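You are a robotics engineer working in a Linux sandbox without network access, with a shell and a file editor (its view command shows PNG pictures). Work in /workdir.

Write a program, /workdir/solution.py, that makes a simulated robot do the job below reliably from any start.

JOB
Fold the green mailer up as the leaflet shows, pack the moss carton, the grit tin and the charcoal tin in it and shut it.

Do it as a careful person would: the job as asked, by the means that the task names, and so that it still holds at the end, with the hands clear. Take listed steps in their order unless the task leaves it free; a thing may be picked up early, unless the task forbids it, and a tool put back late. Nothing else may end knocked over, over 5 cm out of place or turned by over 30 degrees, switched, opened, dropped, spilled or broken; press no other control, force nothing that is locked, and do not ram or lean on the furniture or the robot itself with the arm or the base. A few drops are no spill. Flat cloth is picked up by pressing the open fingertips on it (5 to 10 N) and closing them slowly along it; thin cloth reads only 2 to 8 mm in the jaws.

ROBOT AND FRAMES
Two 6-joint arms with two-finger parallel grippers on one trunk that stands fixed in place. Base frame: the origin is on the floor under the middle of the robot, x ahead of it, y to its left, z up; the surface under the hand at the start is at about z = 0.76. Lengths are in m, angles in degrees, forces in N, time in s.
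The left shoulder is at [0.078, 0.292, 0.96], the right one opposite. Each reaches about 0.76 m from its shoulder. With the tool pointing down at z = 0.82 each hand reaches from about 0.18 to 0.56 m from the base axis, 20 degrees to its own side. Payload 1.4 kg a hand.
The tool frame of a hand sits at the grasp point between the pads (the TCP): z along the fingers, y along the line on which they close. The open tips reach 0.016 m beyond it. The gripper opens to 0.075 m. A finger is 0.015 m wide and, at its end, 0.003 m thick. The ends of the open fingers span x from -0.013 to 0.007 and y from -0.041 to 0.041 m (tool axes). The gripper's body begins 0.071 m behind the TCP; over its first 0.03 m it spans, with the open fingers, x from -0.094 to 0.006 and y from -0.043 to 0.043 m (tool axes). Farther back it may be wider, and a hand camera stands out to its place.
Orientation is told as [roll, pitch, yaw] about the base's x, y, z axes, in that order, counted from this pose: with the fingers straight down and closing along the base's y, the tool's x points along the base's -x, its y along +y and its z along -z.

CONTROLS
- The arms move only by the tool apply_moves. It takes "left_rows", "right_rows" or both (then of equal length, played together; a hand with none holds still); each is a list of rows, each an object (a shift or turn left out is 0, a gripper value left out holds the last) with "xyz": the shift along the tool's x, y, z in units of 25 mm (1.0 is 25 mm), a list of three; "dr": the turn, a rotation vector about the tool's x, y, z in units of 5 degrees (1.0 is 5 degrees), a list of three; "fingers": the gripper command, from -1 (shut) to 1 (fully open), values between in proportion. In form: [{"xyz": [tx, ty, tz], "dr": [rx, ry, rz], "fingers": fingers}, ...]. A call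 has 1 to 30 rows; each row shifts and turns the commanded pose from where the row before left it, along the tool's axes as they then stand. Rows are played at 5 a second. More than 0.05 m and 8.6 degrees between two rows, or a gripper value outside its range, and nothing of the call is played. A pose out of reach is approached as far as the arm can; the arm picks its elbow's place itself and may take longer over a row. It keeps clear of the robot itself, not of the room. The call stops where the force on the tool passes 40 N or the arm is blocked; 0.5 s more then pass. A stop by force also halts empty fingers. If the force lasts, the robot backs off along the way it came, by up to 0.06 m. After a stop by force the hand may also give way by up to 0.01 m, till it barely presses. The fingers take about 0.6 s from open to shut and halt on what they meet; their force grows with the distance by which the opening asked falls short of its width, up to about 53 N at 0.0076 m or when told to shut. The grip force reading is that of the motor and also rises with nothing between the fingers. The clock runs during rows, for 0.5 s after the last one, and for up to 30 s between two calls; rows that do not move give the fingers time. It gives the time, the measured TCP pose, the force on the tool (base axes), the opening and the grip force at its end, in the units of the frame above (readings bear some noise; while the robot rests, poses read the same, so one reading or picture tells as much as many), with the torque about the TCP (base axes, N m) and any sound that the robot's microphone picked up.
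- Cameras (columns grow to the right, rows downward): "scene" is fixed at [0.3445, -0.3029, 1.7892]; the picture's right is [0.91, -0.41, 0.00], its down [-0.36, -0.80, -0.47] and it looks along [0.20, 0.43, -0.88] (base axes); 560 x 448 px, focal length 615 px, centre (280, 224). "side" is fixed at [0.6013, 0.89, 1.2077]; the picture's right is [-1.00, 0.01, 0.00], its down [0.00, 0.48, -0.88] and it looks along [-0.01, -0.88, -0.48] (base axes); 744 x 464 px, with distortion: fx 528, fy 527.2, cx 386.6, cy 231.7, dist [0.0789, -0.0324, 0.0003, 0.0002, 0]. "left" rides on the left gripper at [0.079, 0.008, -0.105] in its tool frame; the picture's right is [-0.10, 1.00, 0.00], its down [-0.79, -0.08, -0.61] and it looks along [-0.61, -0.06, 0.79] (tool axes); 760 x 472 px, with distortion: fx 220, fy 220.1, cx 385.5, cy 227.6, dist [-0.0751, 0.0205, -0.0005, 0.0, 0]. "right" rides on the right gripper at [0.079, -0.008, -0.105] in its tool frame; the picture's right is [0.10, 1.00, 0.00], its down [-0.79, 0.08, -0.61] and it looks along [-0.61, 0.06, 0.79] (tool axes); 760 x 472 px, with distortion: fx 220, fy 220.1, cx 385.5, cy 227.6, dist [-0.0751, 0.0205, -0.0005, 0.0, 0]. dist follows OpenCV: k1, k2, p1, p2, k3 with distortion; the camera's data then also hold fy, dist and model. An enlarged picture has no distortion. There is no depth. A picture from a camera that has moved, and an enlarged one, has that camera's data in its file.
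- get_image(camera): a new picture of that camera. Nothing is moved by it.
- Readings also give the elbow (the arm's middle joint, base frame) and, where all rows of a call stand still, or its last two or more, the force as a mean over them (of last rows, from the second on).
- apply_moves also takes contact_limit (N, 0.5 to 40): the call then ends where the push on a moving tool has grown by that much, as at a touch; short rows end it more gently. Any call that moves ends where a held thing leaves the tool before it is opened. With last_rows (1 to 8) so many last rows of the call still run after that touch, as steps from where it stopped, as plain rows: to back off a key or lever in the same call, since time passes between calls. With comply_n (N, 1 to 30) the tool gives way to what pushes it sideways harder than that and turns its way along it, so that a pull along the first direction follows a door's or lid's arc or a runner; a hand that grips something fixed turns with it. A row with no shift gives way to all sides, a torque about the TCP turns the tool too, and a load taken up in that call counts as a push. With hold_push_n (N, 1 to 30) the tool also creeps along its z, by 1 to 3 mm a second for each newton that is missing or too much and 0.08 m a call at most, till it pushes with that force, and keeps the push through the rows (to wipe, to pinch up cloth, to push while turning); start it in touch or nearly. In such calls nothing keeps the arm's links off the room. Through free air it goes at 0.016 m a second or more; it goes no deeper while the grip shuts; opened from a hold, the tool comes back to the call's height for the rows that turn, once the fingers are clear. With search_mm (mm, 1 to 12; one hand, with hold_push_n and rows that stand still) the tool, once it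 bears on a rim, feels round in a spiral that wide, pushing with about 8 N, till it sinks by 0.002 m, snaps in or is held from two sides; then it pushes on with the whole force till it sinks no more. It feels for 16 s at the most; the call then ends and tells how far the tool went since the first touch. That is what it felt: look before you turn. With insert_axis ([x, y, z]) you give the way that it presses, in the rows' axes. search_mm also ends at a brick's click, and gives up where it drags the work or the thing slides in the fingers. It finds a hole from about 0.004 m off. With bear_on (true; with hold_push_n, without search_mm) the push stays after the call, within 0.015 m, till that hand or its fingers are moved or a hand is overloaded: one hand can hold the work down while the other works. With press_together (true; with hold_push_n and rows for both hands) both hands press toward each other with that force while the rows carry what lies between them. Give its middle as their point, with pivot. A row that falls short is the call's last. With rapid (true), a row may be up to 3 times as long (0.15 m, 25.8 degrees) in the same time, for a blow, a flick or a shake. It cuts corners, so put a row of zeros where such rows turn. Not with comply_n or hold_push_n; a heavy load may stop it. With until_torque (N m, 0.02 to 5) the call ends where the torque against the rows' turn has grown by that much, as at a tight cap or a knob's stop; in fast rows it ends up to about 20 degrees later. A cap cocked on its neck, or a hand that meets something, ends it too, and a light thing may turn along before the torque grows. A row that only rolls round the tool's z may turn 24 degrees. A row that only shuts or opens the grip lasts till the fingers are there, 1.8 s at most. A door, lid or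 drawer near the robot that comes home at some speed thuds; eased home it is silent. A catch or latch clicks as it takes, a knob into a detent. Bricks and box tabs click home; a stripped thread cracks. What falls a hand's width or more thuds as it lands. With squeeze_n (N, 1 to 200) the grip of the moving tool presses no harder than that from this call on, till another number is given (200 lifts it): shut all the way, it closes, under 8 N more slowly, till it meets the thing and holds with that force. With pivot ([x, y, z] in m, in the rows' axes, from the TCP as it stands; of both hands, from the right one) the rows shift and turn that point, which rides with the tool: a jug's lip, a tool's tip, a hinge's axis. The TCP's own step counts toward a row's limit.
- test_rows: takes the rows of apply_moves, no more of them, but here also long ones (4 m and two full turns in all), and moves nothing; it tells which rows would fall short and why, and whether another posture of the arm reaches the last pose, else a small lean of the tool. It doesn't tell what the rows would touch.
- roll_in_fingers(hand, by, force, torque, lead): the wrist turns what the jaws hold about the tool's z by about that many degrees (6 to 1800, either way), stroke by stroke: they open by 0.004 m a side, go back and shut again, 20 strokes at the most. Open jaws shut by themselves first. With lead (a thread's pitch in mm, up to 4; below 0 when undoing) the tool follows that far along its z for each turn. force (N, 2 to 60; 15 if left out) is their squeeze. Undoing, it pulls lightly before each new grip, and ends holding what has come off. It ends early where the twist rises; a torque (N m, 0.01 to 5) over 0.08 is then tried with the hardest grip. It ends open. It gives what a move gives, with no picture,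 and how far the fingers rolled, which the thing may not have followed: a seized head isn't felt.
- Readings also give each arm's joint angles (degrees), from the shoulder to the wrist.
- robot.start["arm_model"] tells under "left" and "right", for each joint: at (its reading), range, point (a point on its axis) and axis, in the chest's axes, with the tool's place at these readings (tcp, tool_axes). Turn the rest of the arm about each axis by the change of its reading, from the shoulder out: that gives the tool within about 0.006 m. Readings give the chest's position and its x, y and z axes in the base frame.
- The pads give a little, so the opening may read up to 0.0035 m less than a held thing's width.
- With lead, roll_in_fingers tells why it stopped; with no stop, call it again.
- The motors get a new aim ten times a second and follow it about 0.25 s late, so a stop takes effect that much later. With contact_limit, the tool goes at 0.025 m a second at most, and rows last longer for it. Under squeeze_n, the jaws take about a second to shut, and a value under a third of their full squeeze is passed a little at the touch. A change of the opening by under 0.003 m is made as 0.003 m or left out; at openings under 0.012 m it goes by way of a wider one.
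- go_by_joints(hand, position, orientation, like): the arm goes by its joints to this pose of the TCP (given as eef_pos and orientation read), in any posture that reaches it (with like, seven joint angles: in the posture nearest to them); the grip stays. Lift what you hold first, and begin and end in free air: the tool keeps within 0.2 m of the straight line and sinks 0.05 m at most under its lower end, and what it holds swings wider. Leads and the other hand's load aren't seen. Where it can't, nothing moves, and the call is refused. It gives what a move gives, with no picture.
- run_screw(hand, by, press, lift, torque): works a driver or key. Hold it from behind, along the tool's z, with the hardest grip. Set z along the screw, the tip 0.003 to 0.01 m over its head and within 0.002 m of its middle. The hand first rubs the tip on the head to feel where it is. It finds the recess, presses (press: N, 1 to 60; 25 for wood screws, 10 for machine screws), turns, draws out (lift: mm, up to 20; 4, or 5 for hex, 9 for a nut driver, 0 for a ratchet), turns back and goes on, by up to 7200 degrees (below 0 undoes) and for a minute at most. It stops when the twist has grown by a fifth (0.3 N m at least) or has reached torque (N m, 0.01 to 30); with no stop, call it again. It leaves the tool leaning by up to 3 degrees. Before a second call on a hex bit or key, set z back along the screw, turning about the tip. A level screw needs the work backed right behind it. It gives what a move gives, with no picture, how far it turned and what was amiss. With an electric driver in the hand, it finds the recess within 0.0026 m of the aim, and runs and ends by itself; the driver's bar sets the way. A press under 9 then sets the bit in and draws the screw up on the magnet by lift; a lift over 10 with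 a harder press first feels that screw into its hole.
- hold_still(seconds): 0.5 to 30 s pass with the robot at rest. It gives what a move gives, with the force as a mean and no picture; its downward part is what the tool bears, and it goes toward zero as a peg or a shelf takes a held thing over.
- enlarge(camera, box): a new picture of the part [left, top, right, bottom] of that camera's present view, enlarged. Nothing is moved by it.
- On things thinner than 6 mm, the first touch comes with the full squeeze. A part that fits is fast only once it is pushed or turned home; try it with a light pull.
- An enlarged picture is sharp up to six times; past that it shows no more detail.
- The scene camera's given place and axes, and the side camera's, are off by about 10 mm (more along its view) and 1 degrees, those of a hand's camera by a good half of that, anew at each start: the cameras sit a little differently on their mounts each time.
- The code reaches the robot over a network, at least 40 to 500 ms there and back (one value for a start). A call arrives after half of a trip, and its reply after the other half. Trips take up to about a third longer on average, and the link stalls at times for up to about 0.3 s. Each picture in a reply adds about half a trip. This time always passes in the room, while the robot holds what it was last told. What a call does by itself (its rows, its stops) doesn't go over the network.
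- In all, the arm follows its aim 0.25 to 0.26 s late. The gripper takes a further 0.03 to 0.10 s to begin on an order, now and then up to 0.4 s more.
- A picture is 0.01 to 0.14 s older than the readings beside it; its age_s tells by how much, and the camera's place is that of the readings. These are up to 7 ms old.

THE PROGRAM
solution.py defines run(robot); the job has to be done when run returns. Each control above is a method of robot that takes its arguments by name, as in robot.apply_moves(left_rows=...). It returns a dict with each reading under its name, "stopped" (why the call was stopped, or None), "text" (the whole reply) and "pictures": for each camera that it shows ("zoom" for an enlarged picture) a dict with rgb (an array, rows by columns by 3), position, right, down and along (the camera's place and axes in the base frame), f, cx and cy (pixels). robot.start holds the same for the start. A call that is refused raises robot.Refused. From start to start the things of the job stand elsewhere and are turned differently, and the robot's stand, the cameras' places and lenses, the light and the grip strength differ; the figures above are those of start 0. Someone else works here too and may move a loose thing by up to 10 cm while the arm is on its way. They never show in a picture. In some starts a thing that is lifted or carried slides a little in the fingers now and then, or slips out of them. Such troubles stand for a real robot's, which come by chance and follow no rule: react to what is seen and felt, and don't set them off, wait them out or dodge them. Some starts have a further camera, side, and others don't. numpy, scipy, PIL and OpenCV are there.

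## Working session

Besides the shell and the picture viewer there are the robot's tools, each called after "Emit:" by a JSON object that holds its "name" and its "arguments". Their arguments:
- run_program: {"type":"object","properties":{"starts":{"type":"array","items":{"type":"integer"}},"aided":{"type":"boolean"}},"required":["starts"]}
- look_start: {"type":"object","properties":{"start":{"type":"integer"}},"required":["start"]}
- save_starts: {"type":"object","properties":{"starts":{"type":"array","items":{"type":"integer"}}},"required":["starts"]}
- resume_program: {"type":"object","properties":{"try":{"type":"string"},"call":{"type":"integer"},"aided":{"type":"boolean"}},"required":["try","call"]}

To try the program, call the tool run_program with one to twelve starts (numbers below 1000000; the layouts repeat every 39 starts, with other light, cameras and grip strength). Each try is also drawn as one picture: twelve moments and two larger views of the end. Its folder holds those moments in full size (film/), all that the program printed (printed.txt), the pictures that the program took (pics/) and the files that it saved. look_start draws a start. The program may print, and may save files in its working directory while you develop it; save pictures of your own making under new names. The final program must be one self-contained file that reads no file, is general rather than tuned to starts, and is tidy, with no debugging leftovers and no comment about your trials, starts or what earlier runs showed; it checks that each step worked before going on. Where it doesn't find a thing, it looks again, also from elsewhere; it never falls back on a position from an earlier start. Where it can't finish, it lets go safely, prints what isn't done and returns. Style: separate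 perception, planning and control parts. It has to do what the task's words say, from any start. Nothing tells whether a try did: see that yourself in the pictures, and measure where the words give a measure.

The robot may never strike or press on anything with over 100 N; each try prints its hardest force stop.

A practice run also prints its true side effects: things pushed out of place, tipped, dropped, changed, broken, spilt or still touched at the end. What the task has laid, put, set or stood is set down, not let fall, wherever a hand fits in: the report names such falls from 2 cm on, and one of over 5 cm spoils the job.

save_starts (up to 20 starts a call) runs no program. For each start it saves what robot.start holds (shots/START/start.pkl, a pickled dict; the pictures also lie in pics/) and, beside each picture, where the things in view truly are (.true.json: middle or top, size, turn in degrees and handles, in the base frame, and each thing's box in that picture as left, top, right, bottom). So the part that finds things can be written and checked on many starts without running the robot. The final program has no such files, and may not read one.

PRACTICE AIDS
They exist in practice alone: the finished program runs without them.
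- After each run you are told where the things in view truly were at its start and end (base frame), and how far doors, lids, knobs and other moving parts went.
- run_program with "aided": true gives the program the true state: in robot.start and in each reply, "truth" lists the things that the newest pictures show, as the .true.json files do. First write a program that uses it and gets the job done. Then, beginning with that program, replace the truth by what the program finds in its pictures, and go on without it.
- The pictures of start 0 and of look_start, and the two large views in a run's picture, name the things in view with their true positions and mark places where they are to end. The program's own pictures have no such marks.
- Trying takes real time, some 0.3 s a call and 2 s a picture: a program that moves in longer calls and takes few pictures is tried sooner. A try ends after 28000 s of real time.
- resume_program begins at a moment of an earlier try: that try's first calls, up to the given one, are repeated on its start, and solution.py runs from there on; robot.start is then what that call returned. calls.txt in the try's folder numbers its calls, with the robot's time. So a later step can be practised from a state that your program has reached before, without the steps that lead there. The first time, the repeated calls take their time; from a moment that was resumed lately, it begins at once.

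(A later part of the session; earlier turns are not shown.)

```bash
cd /workdir; cat src/b_per.py
```

```text
# ======================================================================================
# Perception
# ======================================================================================

def sample(image, pixels):
    """Bilinear samples at a two-dimensional array of pixels."""
    pixels = pixels.astype(np.float32)
    return cv2.remap(image, pixels[..., 0], pixels[..., 1], cv2.INTER_LINEAR,
                     borderMode=cv2.BORDER_REPLICATE)


class View:
    """A picture with its camera's pose, and the spheres of the arms that may hide things in it."""

    def __init__(self, picture):
        self.rgb = cv2.GaussianBlur(picture['rgb'].astype(np.float32), (0, 0), 0.7)
        self.focal = np.array([picture['f'], picture.get('fy', picture['f'])])
        self.centre = np.array([picture['cx'], picture['cy']]) - 0.5
        self.lens = np.asarray(picture.get('dist', np.zeros(5)), float)
        left, _, right = np.linalg.svd(np.stack([picture[k] for k in ('right', 'down', 'along')], 1))
        self.pose = frame(left @ right, picture['position'])
        self.blockers = np.zeros((0, 3)), np.zeros(0)
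        self.doubt = np.r_[[0.0003] * 3, [0.02] * 3]
        red, green, blue = np.moveaxis(self.rgb, 2, 0)
        self.excess = green - red
        self.greenness = np.log((green + 8) / (red + 8))
        self.light = np.log(self.rgb.max(2) + 60)

    def pixels(self, points, pose=None):
        pose = self.pose if pose is None else pose
        local = (points - pose[:3, 3]) @ pose[:3, :3]
        ray = np.clip(local[..., :2] / np.maximum(local[..., 2:], 1e-3), -4, 4)
        x, y, square = ray[..., :1], ray[..., 1:], (ray ** 2).sum(-1, keepdims=True)
        k1, k2, p1, p2, k3 = self.lens
        skew = np.concatenate([2 * p1 * x * y + p2 * (square + 2 * x * x),
                               2 * p2 * x * y + p1 * (square + 2 * y * y)], -1)
        bent = ray * (1 + square * (k1 + square * (k2 + square * k3))) + skew
        return bent * self.focal + self.centre

    def framed(self, pixels, border=4):
        size = np.array(self.rgb.shape[1::-1])
        return ((pixels > border) & (pixels < size - 1 - border)).all(-1)

    def sees(self, points, pose=None):
        """Which points lie in the picture with no arm in front of them."""
        pose = self.pose if pose is None else pose
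        rays = points - pose[:3, 3]
        centres, radii = self.blockers[0] - pose[:3, 3], self.blockers[1]
        along = unit(rays) @ centres.T
        beside = np.sqrt(np.maximum((centres ** 2).sum(1) - along ** 2, 0))
        hidden = (beside < radii + 0.004) & (along > 0.045) & (along < norm(rays)[..., None])
        return self.framed(self.pixels(points, pose)) & ~hidden.any(-1)

    def from_above(self, xs, ys, height=TABLE):
        """The picture laid on a level plane (rows along x), and where that is in the picture."""
        grid = np.stack([*np.meshgrid(xs, ys, indexing='ij'), np.full((len(xs), len(ys)), height)], -1)
        pixels = self.pixels(grid)
        return sample(self.rgb, pixels), self.framed(pixels, 1)


def seek_steps(strength, offsets, radius):
    """The offset and strength of the likeliest step on each of several profiles."""
    peaks = (strength >= np.roll(strength, 1, 1)) & (strength >= np.roll(strength, -1, 1))
    peaks[:, [0, -1]] = False
    score = peaks * strength * np.exp(-(offsets / radius) ** 2)
    rows, best = np.arange(len(score)), np.clip(score.argmax(1), 1, len(offsets) - 2)
    before, at, after = (strength[rows, best + k] for k in (-1, 0, 1))
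    fine = np.clip((before - after) / (2 * (before - 2 * at + after) - 1e-9), -1, 1)
    return offsets[best] + fine * (offsets[1] - offsets[0]), np.where(score.max(1) > 0, at, 0)


class Profiles:
    """Lines across edges in a picture, running from the inside out."""

    def __init__(self, view, pose, points, tangents, outward, radius):
        self.middle = view.pixels(points, pose)
        along = unit(view.pixels(points + 1e-3 * tangents, pose) - self.middle)
        out = view.pixels(points + 1e-3 * outward, pose) - self.middle
        normal = along[:, ::-1] * [-1, 1]
        self.normal = normal * np.where((normal * out).sum(1) < 0, -1, 1)[:, None]
        self.offsets = np.arange(-radius - 1, radius + 1.1, 0.5)
        self.radius = radius

    def read(self, image, shift):
        steps = (self.offsets + shift)[None, :, None]
        return sample(image, self.middle[:, None] + self.normal[:, None] * steps)

    def fall(self, image):
        return self.read(image, -1) - self.read(image, 1)

    def best(self, strength):
        """Pixels of the likeliest steps, and their strength."""
        offset, height = seek_steps(strength, self.offsets, self.radius)
        return self.middle + self.normal * offset[:, None], height


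def align(match, spread, radii, start=None):
    """Fit parameters with Gaussian priors to edges that are sought ever closer to the model.

    match(x, radius) finds the edges and returns a function that gives the model's distances
    from them in pixels. Returns the parameters, their information matrix and the distances.
    """
    spread = np.asarray(spread, float)
    x = np.zeros(len(spread)) if start is None else start
    for radius in radii:
        distances = match(x, radius)
        misses = distances(x)
        slopes = np.stack([distances(x + step) - misses for step in np.diag(spread * 1e-3)], 1) * 1e3
        scale, change = max(0.8, radius / 5), np.zeros(len(x))
        for _ in range(8):
            weights = 1 / (1 + ((misses + slopes @ change) / scale) ** 2) / (2 * scale) ** 2
            information = slopes.T @ (slopes * weights[:, None]) + np.eye(len(x))
            change = -np.linalg.solve(information, slopes.T @ (weights * misses) + x / spread)
        x = x + change * spread
    return x, information / np.outer(spread, spread), distances(x)


class Edges:
    """Points along the outlines of the mailer's panels, as they lie in the blank."""

    def __init__(self, spacing=0.006):
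        rows = []
        for index, (name, panel) in enumerate(PANELS.items()):
            for start, end, normal in zip(panel.outline, np.roll(panel.outline, -1, 0), panel.normals):
                count = max(1, round(norm(end - start) / spacing))
                for share in (np.arange(count) + 0.5) / count:
                    point = start + (end - start) * share
                    notch = name == 'front' and abs(point[1]) < 0.014 and point[0] < -0.1
                    tab = abs(point[1]) > 0.225 and 0.015 < abs(point[0]) < 0.044
                    joined = any(other.outside(point + 0.0006 * normal) < 0 for other in PANELS.values())
                    if not (notch or tab):
                        rows.append((index, joined, *point, *normal))
        for u, side, (v, way) in itertools.product((-36, -29.5, -23, 23, 29.5, 36), (1, -1),
                                                   ((84.3, 1), (88.9, -1))):
            rows.append((0, False, *mm(u, side * v, 0), 0, side * way, 0))
        rows = np.array(rows, float)
        self.panel, self.cut = rows[:, 0].astype(int), rows[:, 1] == 0
        self.points, self.normals = rows[:, 2:5], rows[:, 5:]
        self.slot = np.arange(len(rows)) >= len(rows) - 24

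    def placed(self, mailer, eye):
        """Places, tangents and outward normals on the faces that are turned to the eye."""
        frames = np.array(list(mailer.frames.values()))[self.panel]
        points, faces = carry(frames, self.points), frames[:, :3, 2]
        normals = rotate(frames, self.normals)
        lift = np.sign(((eye - points) * faces).sum(1))[:, None] * faces * CARD / 2
        return points + lift, np.cross(faces, normals), normals


EDGES = Edges()


def card_border(view, profiles):
    """Where green card gives way to something else."""
    inside, beyond = profiles.read(view.greenness, -2.5), profiles.read(view.greenness, 1)
    fits = (inside > 0.2) & (beyond < 0.25)
    if profiles.radius > 6:
        fits &= profiles.read(view.greenness, 5) < 0.15
    pixels, strength = profiles.best(profiles.fall(view.excess) * fits)
    return pixels, (strength > 8) & view.framed(pixels)


def camera_from_blank(view, blank, spread, radii=(36, 24, 14, 8, 5, 3, 3)):
    """The camera's pose that a picture of the flat blank gives, its information and the fit."""
    points, tangents, normals = (a[EDGES.cut] for a in EDGES.placed(blank, view.pose[:3, 3]))

    def match(x, radius):
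        pose = view.pose @ motion(x)
        profiles = Profiles(view, pose, points, tangents, normals, radius)
        pixels, found = card_border(view, profiles)
        found &= view.sees(points, pose)
        return lambda y: ((view.pixels(points[found], view.pose @ motion(y)) - pixels[found])
                          * profiles.normal[found]).sum(1)

    x, information, misses = align(match, spread, radii)
    pose = view.pose @ motion(x)
    return pose, information, (abs(misses) < 1.2).sum() / max(60, view.sees(points, pose).sum())


def green_from_above(view, xs, ys):
    """A map of the table: 1 where it is green, -1 where it is wood, 0 where that is not seen."""
    rgb, framed = view.from_above(xs, ys)
    greenness = np.log((rgb[..., 1] + 8) / (rgb[..., 0] + 8))
    green = (greenness > 0.22) & (rgb[..., 1] > rgb[..., 2])
    return (framed * (1.0 * green - (greenness < -0.15))).astype(np.float32)


def find_blank(views):
    """The flat blank's rough pose by its outline, and the share of it that is seen as green."""
    cell, half = 0.005, 62
    xs, ys = np.arange(-0.15, 1.0, cell), np.arange(-0.55, 0.8, cell)
    table = np.clip(sum(green_from_above(view, xs, ys) for view in views), -1, 1)
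    best = (-np.inf, None)
    for yaw in range(-180, 180, 3):
        shape = np.zeros((2 * half + 1,) * 2, np.uint8)
        for panel in PANELS.values():
            corners = rotate(turn(Z, yaw), panel.outline)[:, 1::-1] / cell + half
            cv2.fillConvexPoly(shape, np.round(corners * 16).astype(np.int32), 1, shift=4)
        template = 2.0 * shape - cv2.dilate(shape, np.ones((7, 7), np.uint8))
        scores = cv2.matchTemplate(table, template.astype(np.float32), cv2.TM_CCORR)
        i, j = np.unravel_index(scores.argmax(), scores.shape)
        best = max(best, (scores[i, j] / shape.sum(), (xs[i + half], ys[j + half], yaw)))
    return Mailer(on_table(*best[1])), best[0]


def finger_edges(opening):
    """Points, tangents and outward normals along the fingers' outline as the hand camera sees it."""
    corners = mm([8.8, 18.45, -45], [8.3, 6.4, -15.5], [7.8, 1.8, 12.1], [5.7, 0, 14.4],
                 [-6, 0, 14.4], [-29.2, 0, -17])
    rows = []
    for side in (1, -1):
        line = (corners + [0, opening / 2, 0]) * [1, side, 1]
        for i, (count, out) in enumerate(((12, side * Y), (10, side * Y), (2, Z + X), (4, -side * Y),
                                          (8, -side * Y))):
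            rows += [(*(line[i] + (line[i + 1] - line[i]) * k / (count + 1)),
                      *unit(line[i + 1] - line[i]), *out) for k in range(1, count + 1)]
    return np.split(np.array(rows), 3, 1)


MOUNT_SPREAD = np.r_[[0.006] * 3, [0.7] * 3]


def mount_from_fingers(views, seat):
    """The hand camera's shift from its nominal seat, by the open fingers in its pictures."""
    points, tangents, normals = finger_edges(WIDE)

    def match(x, radius):
        found = []
        for view in views:
            profiles = Profiles(view, seat @ motion(x), points, tangents, normals, radius)
            dark = profiles.read(view.light, -2) < np.log(60 + 85)
            pixels, strength = profiles.best(-profiles.fall(view.light) * dark)
            found.append((pixels, profiles.normal * (strength > 0.1)[:, None]))
        return lambda y: np.concatenate([
            ((views[0].pixels(points, seat @ motion(y)) - pixels) * normal).sum(1)
            for pixels, normal in found])

    x, information, _ = align(match, MOUNT_SPREAD, (20, 14, 9, 6, 4, 3, 2))
    return x, information / len(views)


def whitener(information, repeatability):
    return np.linalg.cholesky(np.linalg.inv(np.linalg.inv(information) + np.diag(repeatability) ** 2)).T


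def calibrate(arms, sightings, mounts, seats, blank):
    """Set the arms' joint offsets, base and camera mount, and return the blank's pose.

    A sighting is (hand, tool pose as read, camera pose as seen against the blank, information).
    """
    spread = np.r_[[2.5] * 6, [0.007] * 3, [0.4] * 3, MOUNT_SPREAD]
    spread = np.r_[spread, spread, 0.05, 0.05, 10]
    weights = [whitener(s[3], [0.0007] * 3 + [0.15] * 3) for s in sightings]
    mount_weights = {h: whitener(m[1], [0.0005] * 3 + [0.1] * 3) for h, m in mounts.items()}

    def adopt(x):
        for hand, part in zip(arms, x[:36].reshape(2, 18)):
            foot = frame(place=arms[hand].pivots[0])
            arms[hand].offsets = part[:6]
            arms[hand].base = foot @ motion(part[6:12]) @ inverse(foot)
            arms[hand].mount = seats[hand] @ motion(part[12:])
        return blank.pose @ frame(turn(Z, x[38]), [x[36], x[37], 0])

    def misses(scaled):
        x = scaled * spread
        shift = adopt(x) @ inverse(blank.pose)
        rows = [scaled]
        for hand, part in zip(arms, x[:36].reshape(2, 18)):
            rows.append(mount_weights[hand] @ (part[12:] - mounts[hand][0]))
            mine = [i for i, sighting in enumerate(sightings) if sighting[0] == hand]
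            cameras = arms[hand].true_pose(np.array([sightings[i][1] for i in mine])) @ arms[hand].mount
            rows += [weights[i] @ difference(shift @ sightings[i][2], camera)
                     for i, camera in zip(mine, cameras)]
        return np.concatenate(rows)

    fit = least_squares(misses, np.zeros(len(spread)), loss='soft_l1', f_scale=2, max_nfev=25)
    return Mailer(adopt(fit.x * spread)), np.sqrt(np.mean(fit.fun ** 2))


def chroma(rgb):
    logs = np.log(rgb + 8)
    return np.stack([logs[..., 1] - logs[..., 0], logs[..., 2] - logs[..., 1]], -1)


def find_table(view):
    """The x of the table's front edge and the y of its left edge."""
    cell = 0.004
    xs, ys = np.arange(0.08, 0.75, cell), np.arange(-0.65, 0.85, cell)
    rgb, framed = view.from_above(xs, ys)
    colour, light = chroma(rgb), np.log(rgb[..., 0] + 8)
    warm = framed & (colour[..., 0] < -0.15) & (xs[:, None] > 0.4) & (abs(ys - 0.1) < 0.35)
    wood = (norm(colour - np.median(colour[warm], 0)) < 0.12) & (light > np.median(light[warm]) - 0.9)

    def border(axis, way):
        """Where wood ends in a marked step, going one way along an axis."""
        inner, outer = (np.roll(light, k * way, axis) for k in (2, -2))
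        ends = ~np.roll(wood, -2 * way, axis) | (abs(inner - outer) > 0.25)
        return np.roll(wood, 2 * way, axis) & np.roll(framed, -3 * way, axis) & ends

    def middle_of_peak(scores, places, low, high):
        scores = np.convolve(scores, np.ones(4), 'same')
        return places[np.argmax(scores * (places > low) * (places < high))]

    front = middle_of_peak(border(0, -1)[:, abs(ys - 0.1) < 0.45].sum(1), xs, 0.1, 0.45)
    rows = xs > front + 0.02
    sides = border(1, 1)[rows].sum(0) + np.roll(border(1, -1)[rows].sum(0), round(TABLE_WIDTH / cell))
    return front, middle_of_peak(sides, ys, 0.35, 0.75)
```

```bash
cd /workdir; cat src/b_per2.py
```

```text
class Slabs:
    """The panels as solids between planes, for casting rays at the mailer."""

    def __init__(self):
        count = 2 + max(len(panel.outline) for panel in PANELS.values())
        rows = []
        for panel in PANELS.values():
            middles = (panel.outline + np.roll(panel.outline, -1, 0)) / 2 + 0.0006 * panel.normals
            cut = np.min([other.outside(middles) for other in PANELS.values()], 0) > 0
            planes = np.r_[[[*Z, CARD / 2, 0], [*-Z, CARD / 2, 0]], np.c_[panel.normals, panel.reach, cut]]
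            rows.append(planes[np.arange(count) % len(planes)])
        rows = np.stack(rows, 1)
        self.normals, self.reach, self.cut = rows[..., :3], rows[..., 3], rows[..., 4] > 0

    def cast(self, mailer, eye, targets):
        """For rays to targets: the share of the way to the first panel, that panel, and if it shows green."""
        frames = np.array(list(mailer.frames.values()))
        normals = rotate(frames, self.normals)
        gaps = (self.reach + (normals * (frames[:, :3, 3] - eye)).sum(-1)).astype(np.float32)
        rates = normals.astype(np.float32) @ (targets - eye).astype(np.float32).T + 1e-12
        shares = gaps[..., None] / rates
        entries = np.where(rates < 0, shares, -1)
        entry, leave = entries.max(0), np.where(rates > 0, shares, np.inf).min(0)
        entry[(entry > leave) | (entry < 0)] = np.inf
        panel, rays = entry.argmin(0), np.arange(len(targets))
        share = entry[panel, rays]
        return share, panel, np.isfinite(share) & ~self.cut[entries[:, panel, rays].argmax(0), panel]


SLABS = Slabs()


class Borders:
    """The places in a picture at which a model of the mailer has green card next to something else."""

    def __init__(self, view, pose, mailer, radius, among=slice(None)):
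        eye = pose[:3, 3]
        index = np.arange(len(EDGES.points))[among]
        far = index[EDGES.cut[index] & ~EDGES.slot[index]]
        far, index = np.arange(len(index) + len(far)) >= len(index), np.r_[index, far]
        frames = np.array(list(mailer.frames.values()))[EDGES.panel[index]]
        facing = np.sign(((eye - frames[:, :3, 3]) * frames[:, :3, 2]).sum(1))
        local = EDGES.points[index] + np.where(far, -facing, facing)[:, None] * Z * CARD / 2
        points = carry(frames, local)
        seen = view.sees(points, pose) & (unit(points - eye) @ pose[:3, 2] > 0.4)
        index, far, frames, local, points = (part[seen] for part in (index, far, frames, local, points))
        tangents = rotate(frames, np.cross(Z, EDGES.normals[index]))
        across = np.cross(points - eye, tangents)
        slant = norm(across) / norm(points - eye)
        across *= np.where((across * rotate(frames, EDGES.normals[index])).sum(1) < 0, -1, 1)[:, None]
        across *= 1.6 / view.focal[0] / np.maximum(slant, 0.3)[:, None]
        share, panel, green = (part.reshape(3, -1) for part in SLABS.cast(
            mailer, eye, np.r_[points, points - across, points + across]))
        green[2] &= ~(EDGES.slot[index] & (panel[2] == 0))
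        own = np.where(green[1], panel[1], panel[2]) == EDGES.panel[index]
        keep = (share[0] > 1 - 0.002 / norm(points - eye)) & (green[1] != green[2]) & ~(far & own) & (slant > 0.3)
        outward = unit(across) * np.where(green[1], 1, -1)[:, None]
        self.panel, self.local = EDGES.panel[index][keep], local[keep]
        self.normal = self.pixels = np.zeros((0, 2))
        self.found = np.zeros(0, bool)
        if keep.any():
            profiles = Profiles(view, pose, points[keep], tangents[keep], outward[keep], radius)
            inside = profiles.read(view.greenness, -2)
            fits = (inside > 0.2) & (profiles.read(view.greenness, 1.3) < 0.75 * inside)
            contrast = profiles.fall(view.excess) / np.exp(profiles.read(view.light, 0).mean(1, keepdims=True))
            self.pixels, strength = profiles.best(np.sqrt(np.maximum(contrast, 0)) * fits)
            self.normal, self.found = profiles.normal, (strength > 0.2) & view.framed(self.pixels)

    def misses(self, view, pose, mailer):
        """By how many pixels a state of the mailer misses the borders that were found."""
        frames = np.array(list(mailer.frames.values()))[self.panel]
        return ((view.pixels(carry(frames, self.local), pose) - self.pixels) * self.normal).sum(1)[self.found]

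    def support(self, view, pose, mailer, tolerance):
        """How many of the borders are where the model has them."""
        return np.exp(-(self.misses(view, pose, mailer) / tolerance) ** 2 / 2).sum()


def family(name):
    """A panel and all that hang on it."""
    return [name, *(member for child, panel in PANELS.items() if panel.parent == name for member in family(child))]


class Sighting:
    """A state of the mailer, fitted to pictures, and how well it agrees with them."""

    def __init__(self, views, mailer):
        self.views, self.mailer, self.poses = views, mailer, [view.pose for view in views]
        self.doubt, self.score, self.agreement = {}, 0., 0.

    def evidence(self, mailer, radius, among=slice(None)):
        """The numbers of borders that the pictures bear out, and of those that they should show."""
        borders = [(Borders(view, pose, mailer, radius, among), view, pose) for view, pose in zip(self.views, self.poses)]
        return np.sum([(part.support(view, pose, mailer, radius / 2), len(part.found)) for part, view, pose in borders], 0)

    def scan(self, name, low, high):
        """Try a crease at all angles in a range and keep the best."""
        among = np.flatnonzero(np.isin(EDGES.panel, [list(PANELS).index(member) for member in family(name)]))
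        among = among[::1 + len(among) // 110]
        expected = self.mailer.angles[name]
        self.mailer = max((self.mailer.folded({name: angle}) for angle in [expected, *np.arange(low, high + 1, 6)]),
                          key=lambda state: self.evidence(state, 7, among) @ [1, -0.3]
                          - min(abs(state.angles[name] - expected) / 5, 6))

    def refine(self, spreads, place, radii):
        """Fit the pose, the creases and the hand cameras' small errors."""
        start, names = self.mailer, list(spreads)
        spread = np.r_[place, place, 250 * place, list(spreads.values()), np.ravel([view.doubt for view in self.views])]

        def state(x):
            mailer = Mailer(start.pose @ frame(turn(Z, x[2]), [x[0], x[1], 0]), start.angles | {
                name: start.angles[name] + change for name, change in zip(names, x[3:])})
            return mailer, [view.pose @ motion(error) for view, error in zip(self.views, x[3 + len(names):].reshape(-1, 6))]

        def match(x, radius):
            mailer, poses = state(x)
            borders = [Borders(view, pose, mailer, radius) for view, pose in zip(self.views, poses)]

            def distances(y):
                mailer, poses = state(y)
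                return np.concatenate([part.misses(*seen, mailer) for part, *seen in zip(borders, self.views, poses)])

            return distances

        x, information, _ = align(match, spread, radii)
        self.mailer, self.poses = state(x)
        self.doubt = dict(zip(names, np.sqrt(np.diag(np.linalg.inv(information)))[3:]))
        borne_out, shown = self.evidence(self.mailer, 3)
        self.score, self.agreement = borne_out - 0.3 * shown, borne_out / max(shown, 60)


def relocated(view, mailer, shrink=4, border=36):
    """The mailer, shifted and turned to where its outline covers most green in a picture."""
    green = cv2.resize(np.where(view.greenness > 0.2, 1, -1).astype(np.float32), None,
                       fx=1 / shrink, fy=1 / shrink, interpolation=cv2.INTER_AREA)
    centres, radii = view.blockers
    sizes = radii * view.focal[0] / norm(centres - view.pose[:3, 3])
    for pixel, size in zip(np.round(view.pixels(centres) / shrink).astype(int).tolist(), sizes / shrink):
        cv2.circle(green, pixel, int(size + 1), 0, -1)
    padded = np.pad(green, border)

    def placed(yaw):
        turned = mailer.moved(mailer.pose @ frame(turn(Z, yaw)))
        shape = np.zeros_like(green)
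        for name, pose in turned.frames.items():
            corners = (view.pixels(carry(pose, PANELS[name].outline)) + 0.5) / shrink - 0.5
            cv2.fillConvexPoly(shape, np.round(corners * 16).astype(np.int32), 1, shift=4)
        scores = cv2.matchTemplate(padded, shape, cv2.TM_CCORR) - 0.5 * norm(np.moveaxis(
            np.indices((2 * border + 1,) * 2) - border, 0, 2)) - 0.3 * abs(yaw)
        middle = turned.at(20, 0, 50)
        slopes = (view.pixels(middle + 0.01 * np.array([X, Y])) - view.pixels(middle)) / 0.01
        offset = np.array(np.unravel_index(scores.argmax(), scores.shape))[::-1] - border
        return scores.max(), turned.moved(frame(place=[*np.linalg.solve(slopes.T, offset * shrink), 0]) @ turned.pose)

    for yaws in (range(-30, 31, 6), range(-9, 10, 3), (-2, 0, 2)):
        mailer = max(map(placed, yaws), key=lambda result: result[0])[1]
    return mailer


LARGE = ('back', 'lid', 'tuck')


def sight_mailer(views, expected, spreads, ranges):
    """The likeliest state of the mailer; the first view is from above.

    spreads tell how far creases may be from their expected angles; some may be anywhere in ranges.
    """
    def fitted(start):
        sighting = Sighting(views, start)
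        for large, radii in ((True, (16, 11, 7)), (False, (8, 6, 4, 3))):
            for name in ranges:
                if (name in LARGE) == large:
                    sighting.scan(name, *ranges[name])
            sighting.refine({name: spread for name, spread in spreads.items() if name in LARGE or not large},
                            0.008 if large else 0.004, radii)
        return sighting

    best = fitted(expected)
    for start in (best.mailer, expected):
        moved = relocated(views[0], start)
        if norm(moved.at(0, 80) - best.mailer.at(0, 80)) + norm(moved.at(0, -80) - best.mailer.at(0, -80)) > 0.01:
            best = max(best, fitted(expected.moved(moved.pose)), key=lambda sighting: sighting.score)
        if best.agreement > 0.7:
            break
    if norm(best.mailer.pose[:3, 3] - expected.pose[:3, 3]) > 0.005:
        best = max(best, fitted(expected.moved(best.mailer.pose)), key=lambda sighting: sighting.score)
    return best
```

```bash
cd /workdir; sed -n 1,330p src/c_plan.py
```

```text
# ======================================================================================
# Planning
# ======================================================================================

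class Block:
    """A box that the arms keep a distance from."""

    def __init__(self, low, high, distance, pose=np.eye(4)):
        self.low, self.high, self.distance, self.pose = np.array(low), np.array(high), distance, pose

    def gaps(self, points):
        local = (points - self.pose[:3, 3]) @ self.pose[:3, :3]
        beyond = np.maximum(self.low - local, local - self.high)
        return norm(np.maximum(beyond, 0)) + np.minimum(beyond.max(-1), 0) - self.distance


BEAM = Block([-0.2, -0.43, 0.83], [0.185, 0.43, 0.893], 0.008)


class Room:
    """The table's edges, the tray, and the blocks that stand for what is around them."""

    def __init__(self, front, left, tray=None):
        self.front, self.left, self.tray = front, left, tray
        self.goods = {}
        self.table = Block([front - 0.02, -2, 0], [2, 2, TABLE], 0)
        self.around = [BEAM, Block([-1, left + 0.01, 0], [2, 2, 0.93], 0.008),
                       Block([-1, -2, 0], [2, left - TABLE_WIDTH - 0.02, 0.9], 0.008),
                       Block([front + 0.5, -2, 0], [2, 2, 1.05], 0)]
        self.on_tray = [] if tray is None else [Block([*-TRAY, 0], [*TRAY, 0.01], 0.001, tray)]

    def loose(self):
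        """The blocks that stand for the goods, by name."""
        return {name: Block(np.multiply(GOODS[name], [-0.5, -0.5, 0]), np.multiply(GOODS[name], [0.5, 0.5, 1]),
                            0.002, pose) for name, pose in self.goods.items()}

    def spare(self, mailer):
        """The least room between the mailer and the tray, the leaflet or the table's left end."""
        outline = EDGES.placed(mailer, Z)[0]
        return min(self.on_tray[0].gaps(outline).min(), self.front + 0.525 - outline[:, 0].max(),
                   self.left + 0.01 - outline[:, 1].max())

    def prying_place(self, blank):
        """The nearest place for the blank at which the fingers get at its front edge."""
        def flaw(shift):
            moved = blank.moved(frame(place=shift) @ blank.pose)
            edge = min(moved.at(-120.7, v)[0] for v in (-40, 40))
            return (norm(shift) + 20 * (max(0.29 - edge, 0) + max(0.004 - self.spare(moved), 0)
                                        + max(self.front + 0.07 - moved.pose[0, 3], 0))
                    + 4 * max(moved.pose[0, 3] - 0.42, 0))

        return min((mm(x, y, 0) for x in range(-100, 170, 10) for y in (0, -30, 30, 60)), key=flaw)

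    def work_place(self, mailer, yaw):
        """The pose that is best for both hands: close to the tray, and well on the table."""
        x = np.clip(0.41, self.front + 0.075, self.front + 0.22)
        poses = [on_table(x, y, yaw) for y in np.arange(0.4, -0.06, -0.005)]
        clear = [self.on_tray[0].gaps(EDGES.placed(mailer.moved(pose), Z)[0]).min() > 0.022 for pose in poses]
        return poses[max(np.argmin(clear + [False]) - 1, 0)]


def lean(pitch, roll, spin):
    """A tool orientation that points forward by pitch and to the left by roll."""
    return turn(Y, -np.asarray(pitch)) @ turn(X, roll) @ turn(Z, spin) @ Arm.DOWN


def around(best, reach, step=10):
    """Values near a preferred one, each with its cost."""
    return [(best + k * step, (k * step / 30) ** 2) for k in range(-(reach // step), reach // step + 1)]


def either(*values):
    return [(value, 0) for value in values]


def postures(pose, pitches, rolls, spins):
    """Tool orientations in a frame and their costs, from choices of pitch, roll and spin."""
    choices = np.array(list(itertools.product(pitches, rolls, spins)))
    return pose[:3, :3] @ lean(*choices[..., 0].T), choices[..., 1].sum(1)


def any_posture():
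    """Tool orientations that lean any way, and their costs."""
    choices = [(tilt, heading, spin) for tilt in (0, 15, 30, 40, 50, 60)
               for heading in range(0, 360, {0: 360, 15: 45}.get(tilt, 20)) for spin in range(-150, 151, 30)]
    tilt, heading, spin = np.array(choices, float).T
    return turn(Z, heading) @ lean(tilt, 0, spin - heading), (tilt / 45) ** 2 + (spin / 150) ** 2


ANY_POSTURE = any_posture()


class Way:
    """A waypoint of the fingers, and the mailer as it stands when they are there.

    push is the force to exert; touch names the panels that the fingers may meet; facing is the
    direction in which the place lies from the shut tips; swing turns the tool with its work;
    point is the part of the tool that is meant.
    """

    def __init__(self, place, mailer, opening=0., push=np.zeros(3), touch=(), facing=np.zeros(3),
                 swing=np.eye(3), spin=0., point=TIP, speed=0.08, dwell=0.):
        self.place, self.mailer, self.opening, self.push = place, mailer, opening, push
        self.touch, self.facing, self.swing, self.point = touch, facing, swing, point
        self.spin, self.speed, self.dwell = spin, speed, dwell

    def but(self, **changes):
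        return Way(**vars(self) | changes)

    def poses(self, rotations):
        rotations = self.swing @ rotations @ turn(Z, -self.spin)
        bulk = abs(self.facing @ rotations) @ mm(6, 2.5, 0)
        return frame(rotations, self.place - bulk[..., None] * self.facing - rotations @ self.point)


class Stroke:
    """Waypoints of one hand with the tool orientation that was chosen for them."""

    def __init__(self, hand, ways, rotation, margin=0., cost=0.):
        self.hand, self.ways, self.rotation, self.margin, self.cost = hand, ways, rotation, margin, cost
        self.score = min(margin, 0.008) - 0.002 * cost
        self.poses = np.array([way.poses(rotation) for way in ways])

    def part(self, start, end=None):
        return Stroke(self.hand, self.ways[start:end], self.rotation, self.margin, self.cost)

    def shifted(self, shift):
        stroke = self.part(0)
        stroke.poses = frame(place=shift) @ self.poses
        return stroke


def sphere_gaps(centres, radii, others, other_radii):
    """The least gap from each of several sets of spheres to another set."""
    squares = (centres ** 2).sum(-1)[..., None] + (others ** 2).sum(-1) - 2 * centres @ others.T
    return (np.sqrt(np.maximum(squares, 0)) - radii[:, None] - other_radii).min((-1, -2))


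class Planner:
    """Chooses orientations and paths that are within reach and clear of everything."""

    APART = 0.028
    LAG = 0.128  # how far the motors' aim may lie from the tool before the arm counts as blocked
    TOLERANCE = np.array([[0.003], [0.009]])

    def __init__(self, arms, room):
        self.arms, self.room = arms, room
        self.random = np.random.default_rng(0)
        depth = TIP[2] - gripper_balls(0)[:, 2]
        self.keep = np.full(len(arms['left'].balls(Arm.DRAWN_AT, 0)[1]), 0.015)
        self.keep[:GRIPPER] = np.minimum(0.08 * depth - 0.001, 0.008)

    def margins(self, hand, joints, opening, mailer, other, touch=(), keep=None):
        """How much more room than needed the arm has at several postures: from the rest, from the card."""
        centres, radii = self.arms[hand].balls(joints, opening)
        needed = radii + (self.keep if keep is None else keep)
        gaps = np.min([block.gaps(centres) for block in self.room.around], 0)
        near = np.min([block.gaps(centres) for block in [self.room.table] + self.room.on_tray], 0)
        first = FINGERS if 'table' in touch else 0
        gaps[:, first:] = np.minimum(gaps, near)[:, first:]
        for name, block in self.room.loose().items():
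            first = FINGERS if name in touch else 0
            gaps[:, first:] = np.minimum(gaps[:, first:], block.gaps(centres[:, first:]))
        card = np.full(len(joints), np.inf)
        for name, pose in mailer.frames.items():
            part = slice(FINGERS if name in touch else 0, -8)
            local = (centres[:, part] - pose[:3, 3]) @ pose[:3, :3]
            gap = np.hypot(np.maximum(PANELS[name].outside(local), 0), local[..., 2]) - CARD / 2
            card = np.minimum(card, (gap - needed[part]).min(1))
        itself = (norm(centres[:, -12:] - centres[:, GRIPPER - 1, None]) - radii[-12:]).min(1) - 0.04
        least = np.minimum((gaps - needed).min(1), itself)
        if other is not None:
            least = np.minimum(least, sphere_gaps(centres, radii, *other) - self.APART)
        return np.array([least, card])

    def swept(self, stroke):
        """The spheres that an arm fills in the course of a stroke."""
        arm = self.arms[stroke.hand]
        parts = [arm.balls(arm.joints_at(pose), way.opening) for pose, way in zip(stroke.poses, stroke.ways)]
        return tuple(np.concatenate(part) for part in zip(*parts))

    def strokes(self, hand, ways, choices, other=None):
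        """All orientations in which a hand can follow waypoints, the best one first."""
        arm, (rotations, costs) = self.arms[hand], choices
        margins = np.full((2, len(costs)), np.inf)
        for way in ways:
            poses = way.poses(rotations)
            aims = arm.motor_aim(poses, way.push, way.point)
            leeway = np.minimum(arm.leeway(aims), arm.leeway(arm.joints_at(poses)))
            lag = np.nan_to_num(norm((arm.forward(aims) - arm.forward(arm.motor_aim(poses)))[..., :3, 3]))
            margins[0] = np.min([margins[0], leeway / 1000 - 0.005, (self.LAG - lag) / 3], 0)
        for way in [ways[-1], *ways[:-1]]:
            alive = (margins > -self.TOLERANCE).all(0)
            if alive.any():
                joints = arm.joints_at(way.poses(rotations[alive]))
                margins[:, alive] = np.minimum(margins[:, alive], self.margins(
                    hand, joints, way.opening, way.mailer, other, way.touch))
        alive, margins = (margins > -self.TOLERANCE).all(0), margins.min(0)
        best = np.argsort(0.002 * costs - np.minimum(margins, 0.008))
        best = best[alive[best]][:60]
        return [Stroke(hand, ways, rotations[i], margins[i], costs[i]) for i in best]

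    def team(self, holds, *tasks):
        """The best stroke to hold with, and for each task the best stroke that is clear of it."""
        def thinned(strokes, count):
            return [(s, self.swept(Stroke(s.hand, s.ways[::-2], s.rotation) if len(s.ways) > 5 else s))
                    for s in strokes[:count // 2] + strokes[count // 2::max(1, 2 * len(strokes) // count)]]

        tasks = [thinned(strokes, 24) for strokes in tasks]
        best, best_score = None, -np.inf
        for hold, held in thinned(holds, 60):
            if hold.score + sum(task[0][0].score for task in tasks) <= best_score:
                break
            team, score = [hold], hold.score
            for task in tasks:
                pick, pick_score = None, -np.inf
                for work, balls in task:
                    if work.score > pick_score:
                        spare = sphere_gaps(*balls, *held) - self.APART
                        if spare > 0 and work.score + min(spare - 0.015, 0) / 2 > pick_score:
                            pick, pick_score = work, work.score + min(spare - 0.015, 0) / 2
                team, score = team + [pick], score + pick_score
            if score > best_score:
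                best, best_score = team, score
        if best is None:
            raise Trouble('the hands would be in the way of each other')
        return best

    def path(self, hand, start, goal, opening, mailer, other, load=0.):
        """Closely spaced joint angles that lead from one posture to another, or None."""
        arm = self.arms[hand]
        ends = np.array([start, goal])
        poses = arm.base @ arm.forward(ends)
        keep = np.maximum(self.keep + 0.008, 0.014)
        keep[:2] += load
        allowed = np.minimum(self.margins(hand, ends, opening, mailer, other, keep=keep), 0)[:, None] - 0.002

        def clear(joints):
            tips = carry(arm.base @ arm.forward(joints), TIP)
            bound = (allowed + 0.15 * norm(tips[:, None] - carry(poses, TIP))).min(2)
            return (self.margins(hand, joints, opening, mailer, other, keep=keep) >= np.minimum(bound, 0)).all(0)

        def travel(joints, others):
            return norm(arm.balls(joints, 0)[0][..., ::9, :] - arm.balls(others, 0)[0][..., ::9, :]).max(-1)

        def leg(a, b, spacing):
            return np.linspace(a, b, int(travel(a, b) / spacing) + 2)

        if clear(leg(start, goal, 0.008)).all():
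            return leg(start, goal, 0.02)
        for count, scatter in ((40, 1), (120, 1.5), (240, 2.5)):
            nodes = self.stopovers(arm, ends, poses, count, scatter)
            nodes = np.vstack([ends, nodes[clear(nodes)]])
            marks = arm.balls(nodes, 0)[0][:, ::9]
            lengths = norm(marks[:, None] - marks).max(-1) + 0.03
            checked = set()
            for _ in range(6 * count):
                before = dijkstra(lengths, indices=1, return_predecessors=True)[1]
                if before[0] < 0:
                    break
                route = [0]
                while route[-1] != 1:
                    route.append(before[route[-1]])
                for i, j in zip(route, route[1:]):
                    if (i, j) not in checked and not clear(leg(nodes[i], nodes[j], 0.008)).all():
                        lengths[i, j] = lengths[j, i] = np.inf
                        break
                    checked.add((i, j))
                else:
                    return np.vstack([leg(nodes[i], nodes[j], 0.02) for i, j in zip(route, route[1:])])
        return None

    def survey_poses(self, hand, blank, seat, other, count=6):
        """Poses like those of the work, as unlike as can be, from which a hand sees the blank."""
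        arm, draw = self.arms[hand], lambda low, high: self.random.uniform(low, high, 600)
        rotations = lean(draw(-15, 40), -arm.side * draw(-10, 55), draw(-100, 100))
        tips = np.c_[draw(0.32, 0.55), blank.pose[1, 3] + draw(-0.14, 0.14), TABLE + draw(0.07, 0.15)]
        poses = frame(rotations, tips - rotations @ TIP)
        poses = poses[arm.leeway(arm.solve(poses)) > 10]
        poses = poses[self.margins(hand, arm.solve(poses), WIDE, blank, other).min(0) > 0.03]
        rays = unit(carry(inverse(poses @ seat)[:, None], carry(blank.pose, EDGES.points[EDGES.cut][::6])))
        seen = ((abs(rays[..., 0]) < 1.5 * rays[..., 2]) & (abs(rays[..., 1]) < 0.95 * rays[..., 2])).mean(1)
        poses = poses[np.argsort(-seen)[:max(count, len(poses) // 2)]]
        joints = arm.solve(poses) * [1.5, 1, 1, 1, 1, 0.5]
        chosen = [0]
        while len(chosen) < count:
            chosen.append(norm(joints[:, None] - joints[chosen]).min(1).argmax())
        return poses[sorted(chosen, key=lambda i: joints[i, 5])]

    def stopovers(self, arm, ends, poses, count, scatter):
        """Postures to pass through: drawn back from either end, or raised between them."""
        drawn = [frame(place=distance * way) @ pose for pose in poses
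                 for way in (Z, -pose[:3, 2], unit(Z - pose[:3, 2]), unit(Z - X), unit(Z + arm.side * Y))
                 for distance in (0.03, 0.06, 0.1, 0.16, 0.22)]
        shares = np.clip(self.random.uniform(-0.3, 1.3, (count, 1)), 0, 1)
        joints = ends[0] + shares * (ends[1] - ends[0])
        joints[:, 3:] += self.random.normal(0, 10 * scatter, (count, 3))
        shifts = self.random.normal([-0.02, 0.03 * arm.side, 0.08], 0.04 * scatter, (count, 3))
        nodes = arm.joints_at(np.vstack([drawn, frame(place=shifts) @ arm.base @ arm.forward(joints)]))
        return nodes[arm.leeway(nodes) > 3]


CREASE = 0.9  # N m that one metre of fresh crease takes before it gives
HOLD = 0.032
GENTLE = 0.022  # m/s at which a tip may meet the table


def springs_to(peak):
    """The angle at which a crease comes to rest after it was bent to another."""
    return 0.62 * peak - 9


def resistance(name, radius, start, angle):
    """The force, at a distance from a crease that rests at one angle, that holds it at another."""
    share = np.clip((angle - start) / max(20, 1.5 * start), 0, 1 - max(angle, 0) / 400)
    return share * CREASE * np.ptp(PANELS[name].outline @ PANELS[name].axis) / radius


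def press_ways(mailer, spot, force, later=(), opening=0.):
    """Come down on a flat panel and press on it, clear of the mailer's later states too."""
    place, down, touch = mailer.at(*spot, 3), -Z * (opening == 0), ['floor', 'left outer', 'right outer', 'table']
    landed = Way(place, mailer, opening, -2 * Z, touch, down, speed=GENTLE)
    return [Way(place + 0.025 * Z, mailer, opening), landed.but(place=place + 0.005 * Z, push=0 * Z, speed=0.06), landed,
            *(landed.but(mailer=state, push=-force * Z, speed=0.06) for state in (mailer, *later))]


def drag_ways(mailer, shift):
    """Press on the flat blank and slide it along, against its friction on the table."""
```

```bash
cd /workdir; sed -n 330,580p src/c_plan.py
```

```text
    """Press on the flat blank and slide it along, against its friction on the table."""
    ways = press_ways(mailer, (0, 0), 10)
    start, moved = ways[-1], mailer.moved(frame(place=shift) @ mailer.pose)
    pulls = [(0, mailer, 5), (1, moved, 5), (1, moved, 0)]
    return [*ways, *(Way(start.place + share * shift, state, 0, start.push + pull * unit(shift), start.touch, -Z)
                     for share, state, pull in pulls), Way(start.place + shift + 0.02 * Z, moved)]


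def front_grip_ways(mailer, v, angles=()):
    """Come down over the front wall, grip it and turn it to the given angles."""
    def way(angle, slant=0., height=36, opening=0.):
        turned = mailer.folded({'front': angle})
        return Way(turned.at(-56.5 - height, v, 0, 'front'), turned, opening, touch=['front'],
                   swing=turn(mailer.along(Y), angle + slant - 90))

    start = mailer.angles['front']
    slant = np.clip(80 - start, 0, 8)
    over = way(start, slant, 64, HOLD)
    return [over.but(place=over.place + 0.022 * Z, touch=()), way(start, slant, 36, HOLD), way(start + slant),
            *map(way, angles)]


def side_grip_ways(mailer, hand, u):
    """Come down over a finished side wall and grip it."""
    touch = [f'{hand} {part}' for part in ('outer', 'top', 'inner', 'front ear', 'back ear')]
    return [Way(mailer.at(u, SIDE[hand] * 89.9, z), mailer, opening, touch=touch * (z < 70))
            for z, opening in ((82, 0.04), (32, 0.04), (32, 0))]


def ear_grip_ways(mailer, hand):
    """Come down over a back ear, grip it, and stand the back wall upright by it."""
    ear = f'{hand} back ear'
    upright = mailer.folded({'back': 93, ear: 88})

    def way(share, height=35, opening=0.):
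        state = mailer.folded({name: mailer.angles[name] + share * (upright.angles[name] - mailer.angles[name])
                               for name in ('back', ear)})
        return Way(state.at(56.5 + height, SIDE[hand] * 124, 0, ear), state, opening, touch=[ear] * (height < 70),
                   swing=state.frames[ear][:3, :3] @ upright.frames[ear][:3, :3].T, speed=0.06)

    return [way(0, 84, HOLD), way(0, 35, HOLD), way(0), way(0.5), way(1)]


def carried(way, move):
    """The waypoint of a gripping hand after it has moved the mailer."""
    return Way(carry(move, way.place), way.mailer.moved(move @ way.mailer.pose), touch=way.touch,
               swing=move[:3, :3] @ way.swing)


def fold_ways(mailer, name, spot, goal, touch=(), sag=0., dwell=0.5):
    """Push a panel round its crease with the shut tips, hold it there, and let it spring back.

    Where the fingers' flanks may touch the panels, the tips pass lower by up to sag.
    """
    panel, start = PANELS[name], mailer.angles[name]
    radius = norm(np.cross(mm(*spot, 0) - panel.point, panel.axis))
    rest = max(start, springs_to(min(goal, 150)))

    def way(angle, standoff=0., loaded_from=start):
        state = mailer.folded({name: angle})
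        facing = state.frames[name][:3, 2]
        place = state.at(*spot, panel=name) - facing * (CARD / 2 + standoff) - sag * cosd(min(angle, 90)) * Z
        flank = [name] if standoff == 0 and goal - angle > 45 else []
        return Way(place, state, push=resistance(name, radius, loaded_from, angle) * facing,
                   touch=[*touch, *flank], facing=facing)

    angles = np.linspace(start, goal, int((goal - start) / 20) + 2)
    return [way(start, 0.02 + sag), *map(way, angles[:-1]), way(goal).but(dwell=dwell),
            way((goal + rest) / 2, 0, rest), way(rest, 0, rest), way(rest, 0.014 + sag, rest)]


def lever_ways(mailer, v, finger):
    """Stand one finger on the floor, pinch the front wall's edge with the other, and tip the hand."""
    far = TIP - finger * 0.035 * Y

    def way(angle, height=0, force=0, reach=0, opening=WIDE, speed=0.05):
        swing = turn(mailer.along(Y), angle)
        return Way(mailer.at(-51.5, v, 3 + height) - swing @ mailer.along(mm(reach, 0, 0)),
                   mailer.folded({'front': angle}), opening, -force * Z, ['floor', 'front', 'table'],
                   swing=swing, point=far + finger * mm(0, reach, 0), speed=speed)

    return [way(0, 25), way(0, 5), way(0, 0, 2, 36, speed=GENTLE), way(0, 0, 26, 14),
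            *(way(a, 0, 24, -min(a, 14), 0, 0.03) for a in (4, 10, 16, 22, 27)),
            way(27, 0, 20), way(27), way(27, 30).but(mailer=mailer.folded({'front': 8}))]


def wedge_ways(mailer, v, finger, goal, dwell):
    """Raise the front wall from under its edge on the slanted inner face of an open finger."""
    opening, start = 0.055, max(mailer.angles['front'], 0)
    depth = 9 if start < 3 else np.clip(64 * sind(start) - 2, 5, 12)

    def way(angle, force=0., back=0., lower=depth, speed=0.05):
        out, up = mailer.along([-cosd(angle), 0, sind(angle)]), mailer.along([sind(angle), 0, cosd(angle)])
        on_edge = 0.0642 * out + mailer.along(mm(0.3 * lower, 0, -lower))
        on_face = 0.053 * out - CARD / 2 * up + mailer.along(mm(0, 0, 1.5))
        place = mailer.at(-56.5, v, 0) + on_edge + np.clip((angle - 50) / 30, 0, 1) * (on_face - on_edge)
        grip = 2.8 / np.tan(np.radians(min(22 + angle, 90))) * (back == 0)
        return Way(place - mailer.along(mm(back, 0, 0)), mailer.folded({'front': angle}), opening,
                   force * up - grip * out, ['front', 'left front ear', 'right front ear', 'table'],
                   point=TIP + finger * opening / 2 * Y, speed=speed)

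    rest = springs_to(goal)
    angles = [start, start + 4, *np.linspace(start + 12, goal, 8)]
    ways = [way(a, resistance('front', 0.055, start, a)) for a in angles]
    return [way(start, 0, 12, depth - 22), way(start, 0, 12, speed=GENTLE), *ways[:-1],
            ways[-1].but(dwell=dwell), way((goal + rest) / 2, 0.7), way(rest, 0, 16)]


def heave_ways(mailer, lifted, hand, u):
    """Slip the shut tips under the lifted side of the mailer, and swing its outer wall up on them."""
    side = SIDE[hand]
    touch = [f'{hand} {part}' for part in ('outer', 'top', 'inner', 'front ear', 'back ear')]

    def way(v, z, angle, force):
        state = mailer.folded({touch[0]: angle})
        return Way(mailer.at(u, side * v, z), state, push=force * state.frames[touch[0]][:3, 2], touch=touch)

    return [way(245, 15, 0, 0).but(mailer=lifted), way(200, 9, 0, 0).but(mailer=lifted),
            way(186, 18, 30, 1), way(168, 34, 40, 1.3), way(146, 50, 50, 1.6), way(122, 56, 66, 2),
            way(106, 56, 82, 2), way(95, 54, 92, 2), way(115, 56, 72, 0.7), way(145, 52, 50, 0),
            way(175, 55, 48, 0)]


def lid_way(mailer, angle, start=0., out=0):
    """The open left hand astride the lid's far corner, its lower finger bearing the back wall."""
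    opening, force = 0.05, resistance('back', 0.184, start, angle)
    state = mailer.folded({'back': angle, 'lid': 12 * force})
    place = state.at(240, 50 + out, -1.5 - 20 * max(cosd(angle), 0), 'tuck')
    place[2] = max(place[2], TABLE + 0.009)
    return Way(place, state, opening, force * state.frames['lid'][:3, 2], ['lid', 'tuck'],
               spin=-min(angle, 95) * 0.9, point=TIP + opening / 2 * Y)


def roll_over_ways(mailer, hand, u=20):
    """Turn an inner wall over with one finger while the other keeps the outer wall up, then pinch.

    The finger keeps away from the upper crease: bent too far, it sets the tabs on the floor.
    """
    side = SIDE[hand]
    outer, top, inner = walls = [f'{hand} {part}' for part in ('outer', 'top', 'inner')]
    touch = [*walls, f'{hand} front ear', f'{hand} back ear']

    def way(place, state, force):
        opening = np.clip(0.099 - side * carry(inverse(mailer.pose), place)[1], 0.026, WIDE)
        return Way(place, state, opening, force * state.frames[inner][:3, 2], touch,
                   swing=turn(mailer.along(X), -side * np.interp(state.angles[inner], [50, 80], [10, 3])),
                   point=TIP - side * opening / 2 * Y, speed=0.05)

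    def stand(angle, standoff=0):
        state = mailer.folded({outer: angle})
        return way(state.at(u, side * 227.6, 0, inner) + mailer.along(mm(0, side * (3 + standoff), -18)), state, 0)

    def bend(first, second, radius):
        state = mailer.folded({outer: 90, top: first, inner: second} | ({'back': 91} if first > 55 else {}))
        return way(state.at(u, side * (165.2 + radius), -1.5, inner), state, min(first / 20, 1) * 120 / (radius + 6))

    start, rolled = mailer.angles[outer], mailer.folded(dict.fromkeys(walls, 90) | {'back': 91})
    return [stand(start, 16), *map(stand, np.linspace(start, 76, 3)),
            *itertools.starmap(bend, [(4, 4, 30), (20, 15, 30), (38, 28, 31), (52, 42, 32),
                                      (58, 56, 36), (62, 72, 42), (64, 86, 48), (66, 98, 50)]),
            Way(mailer.at(u, side * 89.9, 16), rolled, 0, touch=touch, speed=0.03)]


def pack_ways(mailer, name, pose, lowered, final):
    """Pick a good up, lower it into the mailer, and slide it sideways to its place."""
    width, height = GOODS[name][1], mm(0, 0, 7)
    swing = pose[:3, :3] @ mailer.pose[:3, :3].T
    pick = Way(carry(pose, height), mailer, min(width + 0.02, WIDE), touch=[name, 'table'], swing=swing, speed=0.04)
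    held = Way(mailer.at(*lowered, 3) + height, mailer, 0, touch=['floor', 'lid', 'tuck', 'table', *GOODS], speed=0.05)
    end = held.but(place=mailer.at(*final, 3) + height, speed=0.03)

    def above(way, rise, **changes):
        return way.but(place=way.place + rise * Z, **changes)

    loose = end.but(opening=width + 0.005)
    return [above(pick, 0.045), pick, pick.but(opening=0), above(pick, 0.05, opening=0, speed=0.08),
            above(held, 0.075, opening=0, touch=['lid', 'tuck']), above(held, 0.03, speed=0.08), above(held, 0.003),
            above(end, 0.003), end.but(push=-1.5 * Z, speed=GENTLE), loose,
            above(loose, 0.025), above(loose, 0.08, speed=0.1)]


def twist_ways(mailer, v, give, peak):
    """Grip the tuck flap at its edge and turn the hand about its crease, while the lid gives way."""
    start, rest = mailer.angles['tuck'], springs_to(peak)

    def way(angle, opening=0., out=0.):
        share = np.clip((angle - rest) / (peak - rest), 0, 1)
        state = mailer.folded({'tuck': angle, 'lid': mailer.angles['lid'] - give * share})
        pull = (resistance('tuck', 0.109, start, angle) + give * share / 14) * state.frames['lid'][:3, 2]
        return Way(state.at(264, v, 0, 'tuck'), state, opening, -pull, touch=['tuck'] * (out == 0),
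                   swing=state.frames['tuck'][:3, :3] @ upright.T, point=TIP + out * Z)

    upright = mailer.pose[:3, :3] @ turn(Y, -90)
    loose = way(rest).but(push=0 * Z)
    return [way(start, HOLD, 0.05), way(start, HOLD), *map(way, np.linspace(start, peak, 7)),
            way((peak + rest) / 2).but(push=0 * Z), loose, loose.but(opening=0.02),
            loose.but(opening=0.02, point=TIP + 0.05 * Z)]


def curl_ways(mailer, hand, finger, peak):
    """Sweep a wing round with the nearer finger, and pinch it toward the lid that the other backs."""
    name, side, radius = f'{hand} wing', SIDE[hand], 42
    start, ahead = mailer.angles[name], mailer.frames['lid'][:3, 2]

    def way(angle, standoff=0., opening=None, load=1):
        state = mailer.folded({name: angle})
        facing = state.frames[name][:3, 2]
        place = state.at(184, side * (83 + radius), -1.5 - standoff, name) - 0.003 * max(cosd(angle), 0) * ahead
        backed = (place - mailer.at(184, 0, -1.5, 'lid')) @ ahead
        opening = opening or (backed + np.interp(angle, [90, 140], [0.008, 0]) if angle > 90 else 0.05)
        force = load * resistance(name, radius / 1000, start, angle) * (facing - min(facing @ ahead, 0) * ahead)
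        return Way(place, state, opening, force, [name, 'lid'] * (standoff == 0),
                   point=TIP + finger * opening / 2 * Y, speed=0.06)

    pinch = way(peak).but(dwell=2)
    loose = Way(pinch.place + (0.066 - pinch.opening) * ahead, mailer.folded({name: 92}), 0.072,
                touch=[name, 'lid'], point=TIP + finger * 0.036 * Y)
    return [way(start, 16), *map(way, np.linspace(start, peak, 9)[:-1]), pinch, loose,
            loose.but(place=loose.place + mailer.along(mm(0, side * 70, 0)), touch=())]


def shut_ways(mailer, finger, v):
    """Take the roof that lid and tuck make between the fingers, lead the tuck in, and press."""
    start, rest = mailer.angles['lid'], mailer.angles['tuck']
    touch = ['lid', 'tuck']

    def roof(lid, tuck, pitch, reach, force=0.):
        state = mailer.folded({'lid': lid, 'tuck': tuck})
        swing = turn(mailer.along(Y), -pitch)
        near, across = state.at(230.5 + reach, v, -1.5, 'tuck'), swing @ mailer.along(X)
        normal = state.frames['lid'][:3, 2]
        opening = (state.at(230.5, v, -1.5, 'lid') - near) @ normal / (across @ normal)
        opening = max(opening + 0.003, 0.047) if lid < 20 else opening
        return Way(near, state, opening, force * (normal * (lid > 20) - Z), touch,
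                   swing=swing, point=TIP + finger * opening / 2 * Y, speed=0.04)

    def press(lid, force, rise=0.):
        state = mailer.folded({'lid': lid, 'tuck': np.interp(lid, [62, 90], [105, 91])})
        return Way(state.at(192, v, -1.5, 'lid') + rise * Z, state, 0.062, -force * Z, touch,
                   swing=turn(mailer.along(Y), np.interp(lid, [62, 90], [-12, 2])),
                   point=TIP - finger * 0.031 * Y, speed=0.03)

    first = roof(start, rest, -4, 42)
    return [first.but(place=first.place + 0.03 * Z, touch=()), first,
            *(roof(start, tuck, -4, 42, force) for tuck, force in ((max(rest, 72), 1), (max(rest, 90), 2.2))),
            roof(start + 6, 104, -6, 42, 2.5), roof(24, 106, -2, 40, 1.5), roof(40, 108, 8, 38, 1),
            roof(52, 111, 16, 36, 1), roof(62, 111, 20, 34, 1),
            press(68, 2), press(80, 3), press(90, 5), press(90, 14), press(90, 0), press(90, 0, 0.04)]
```

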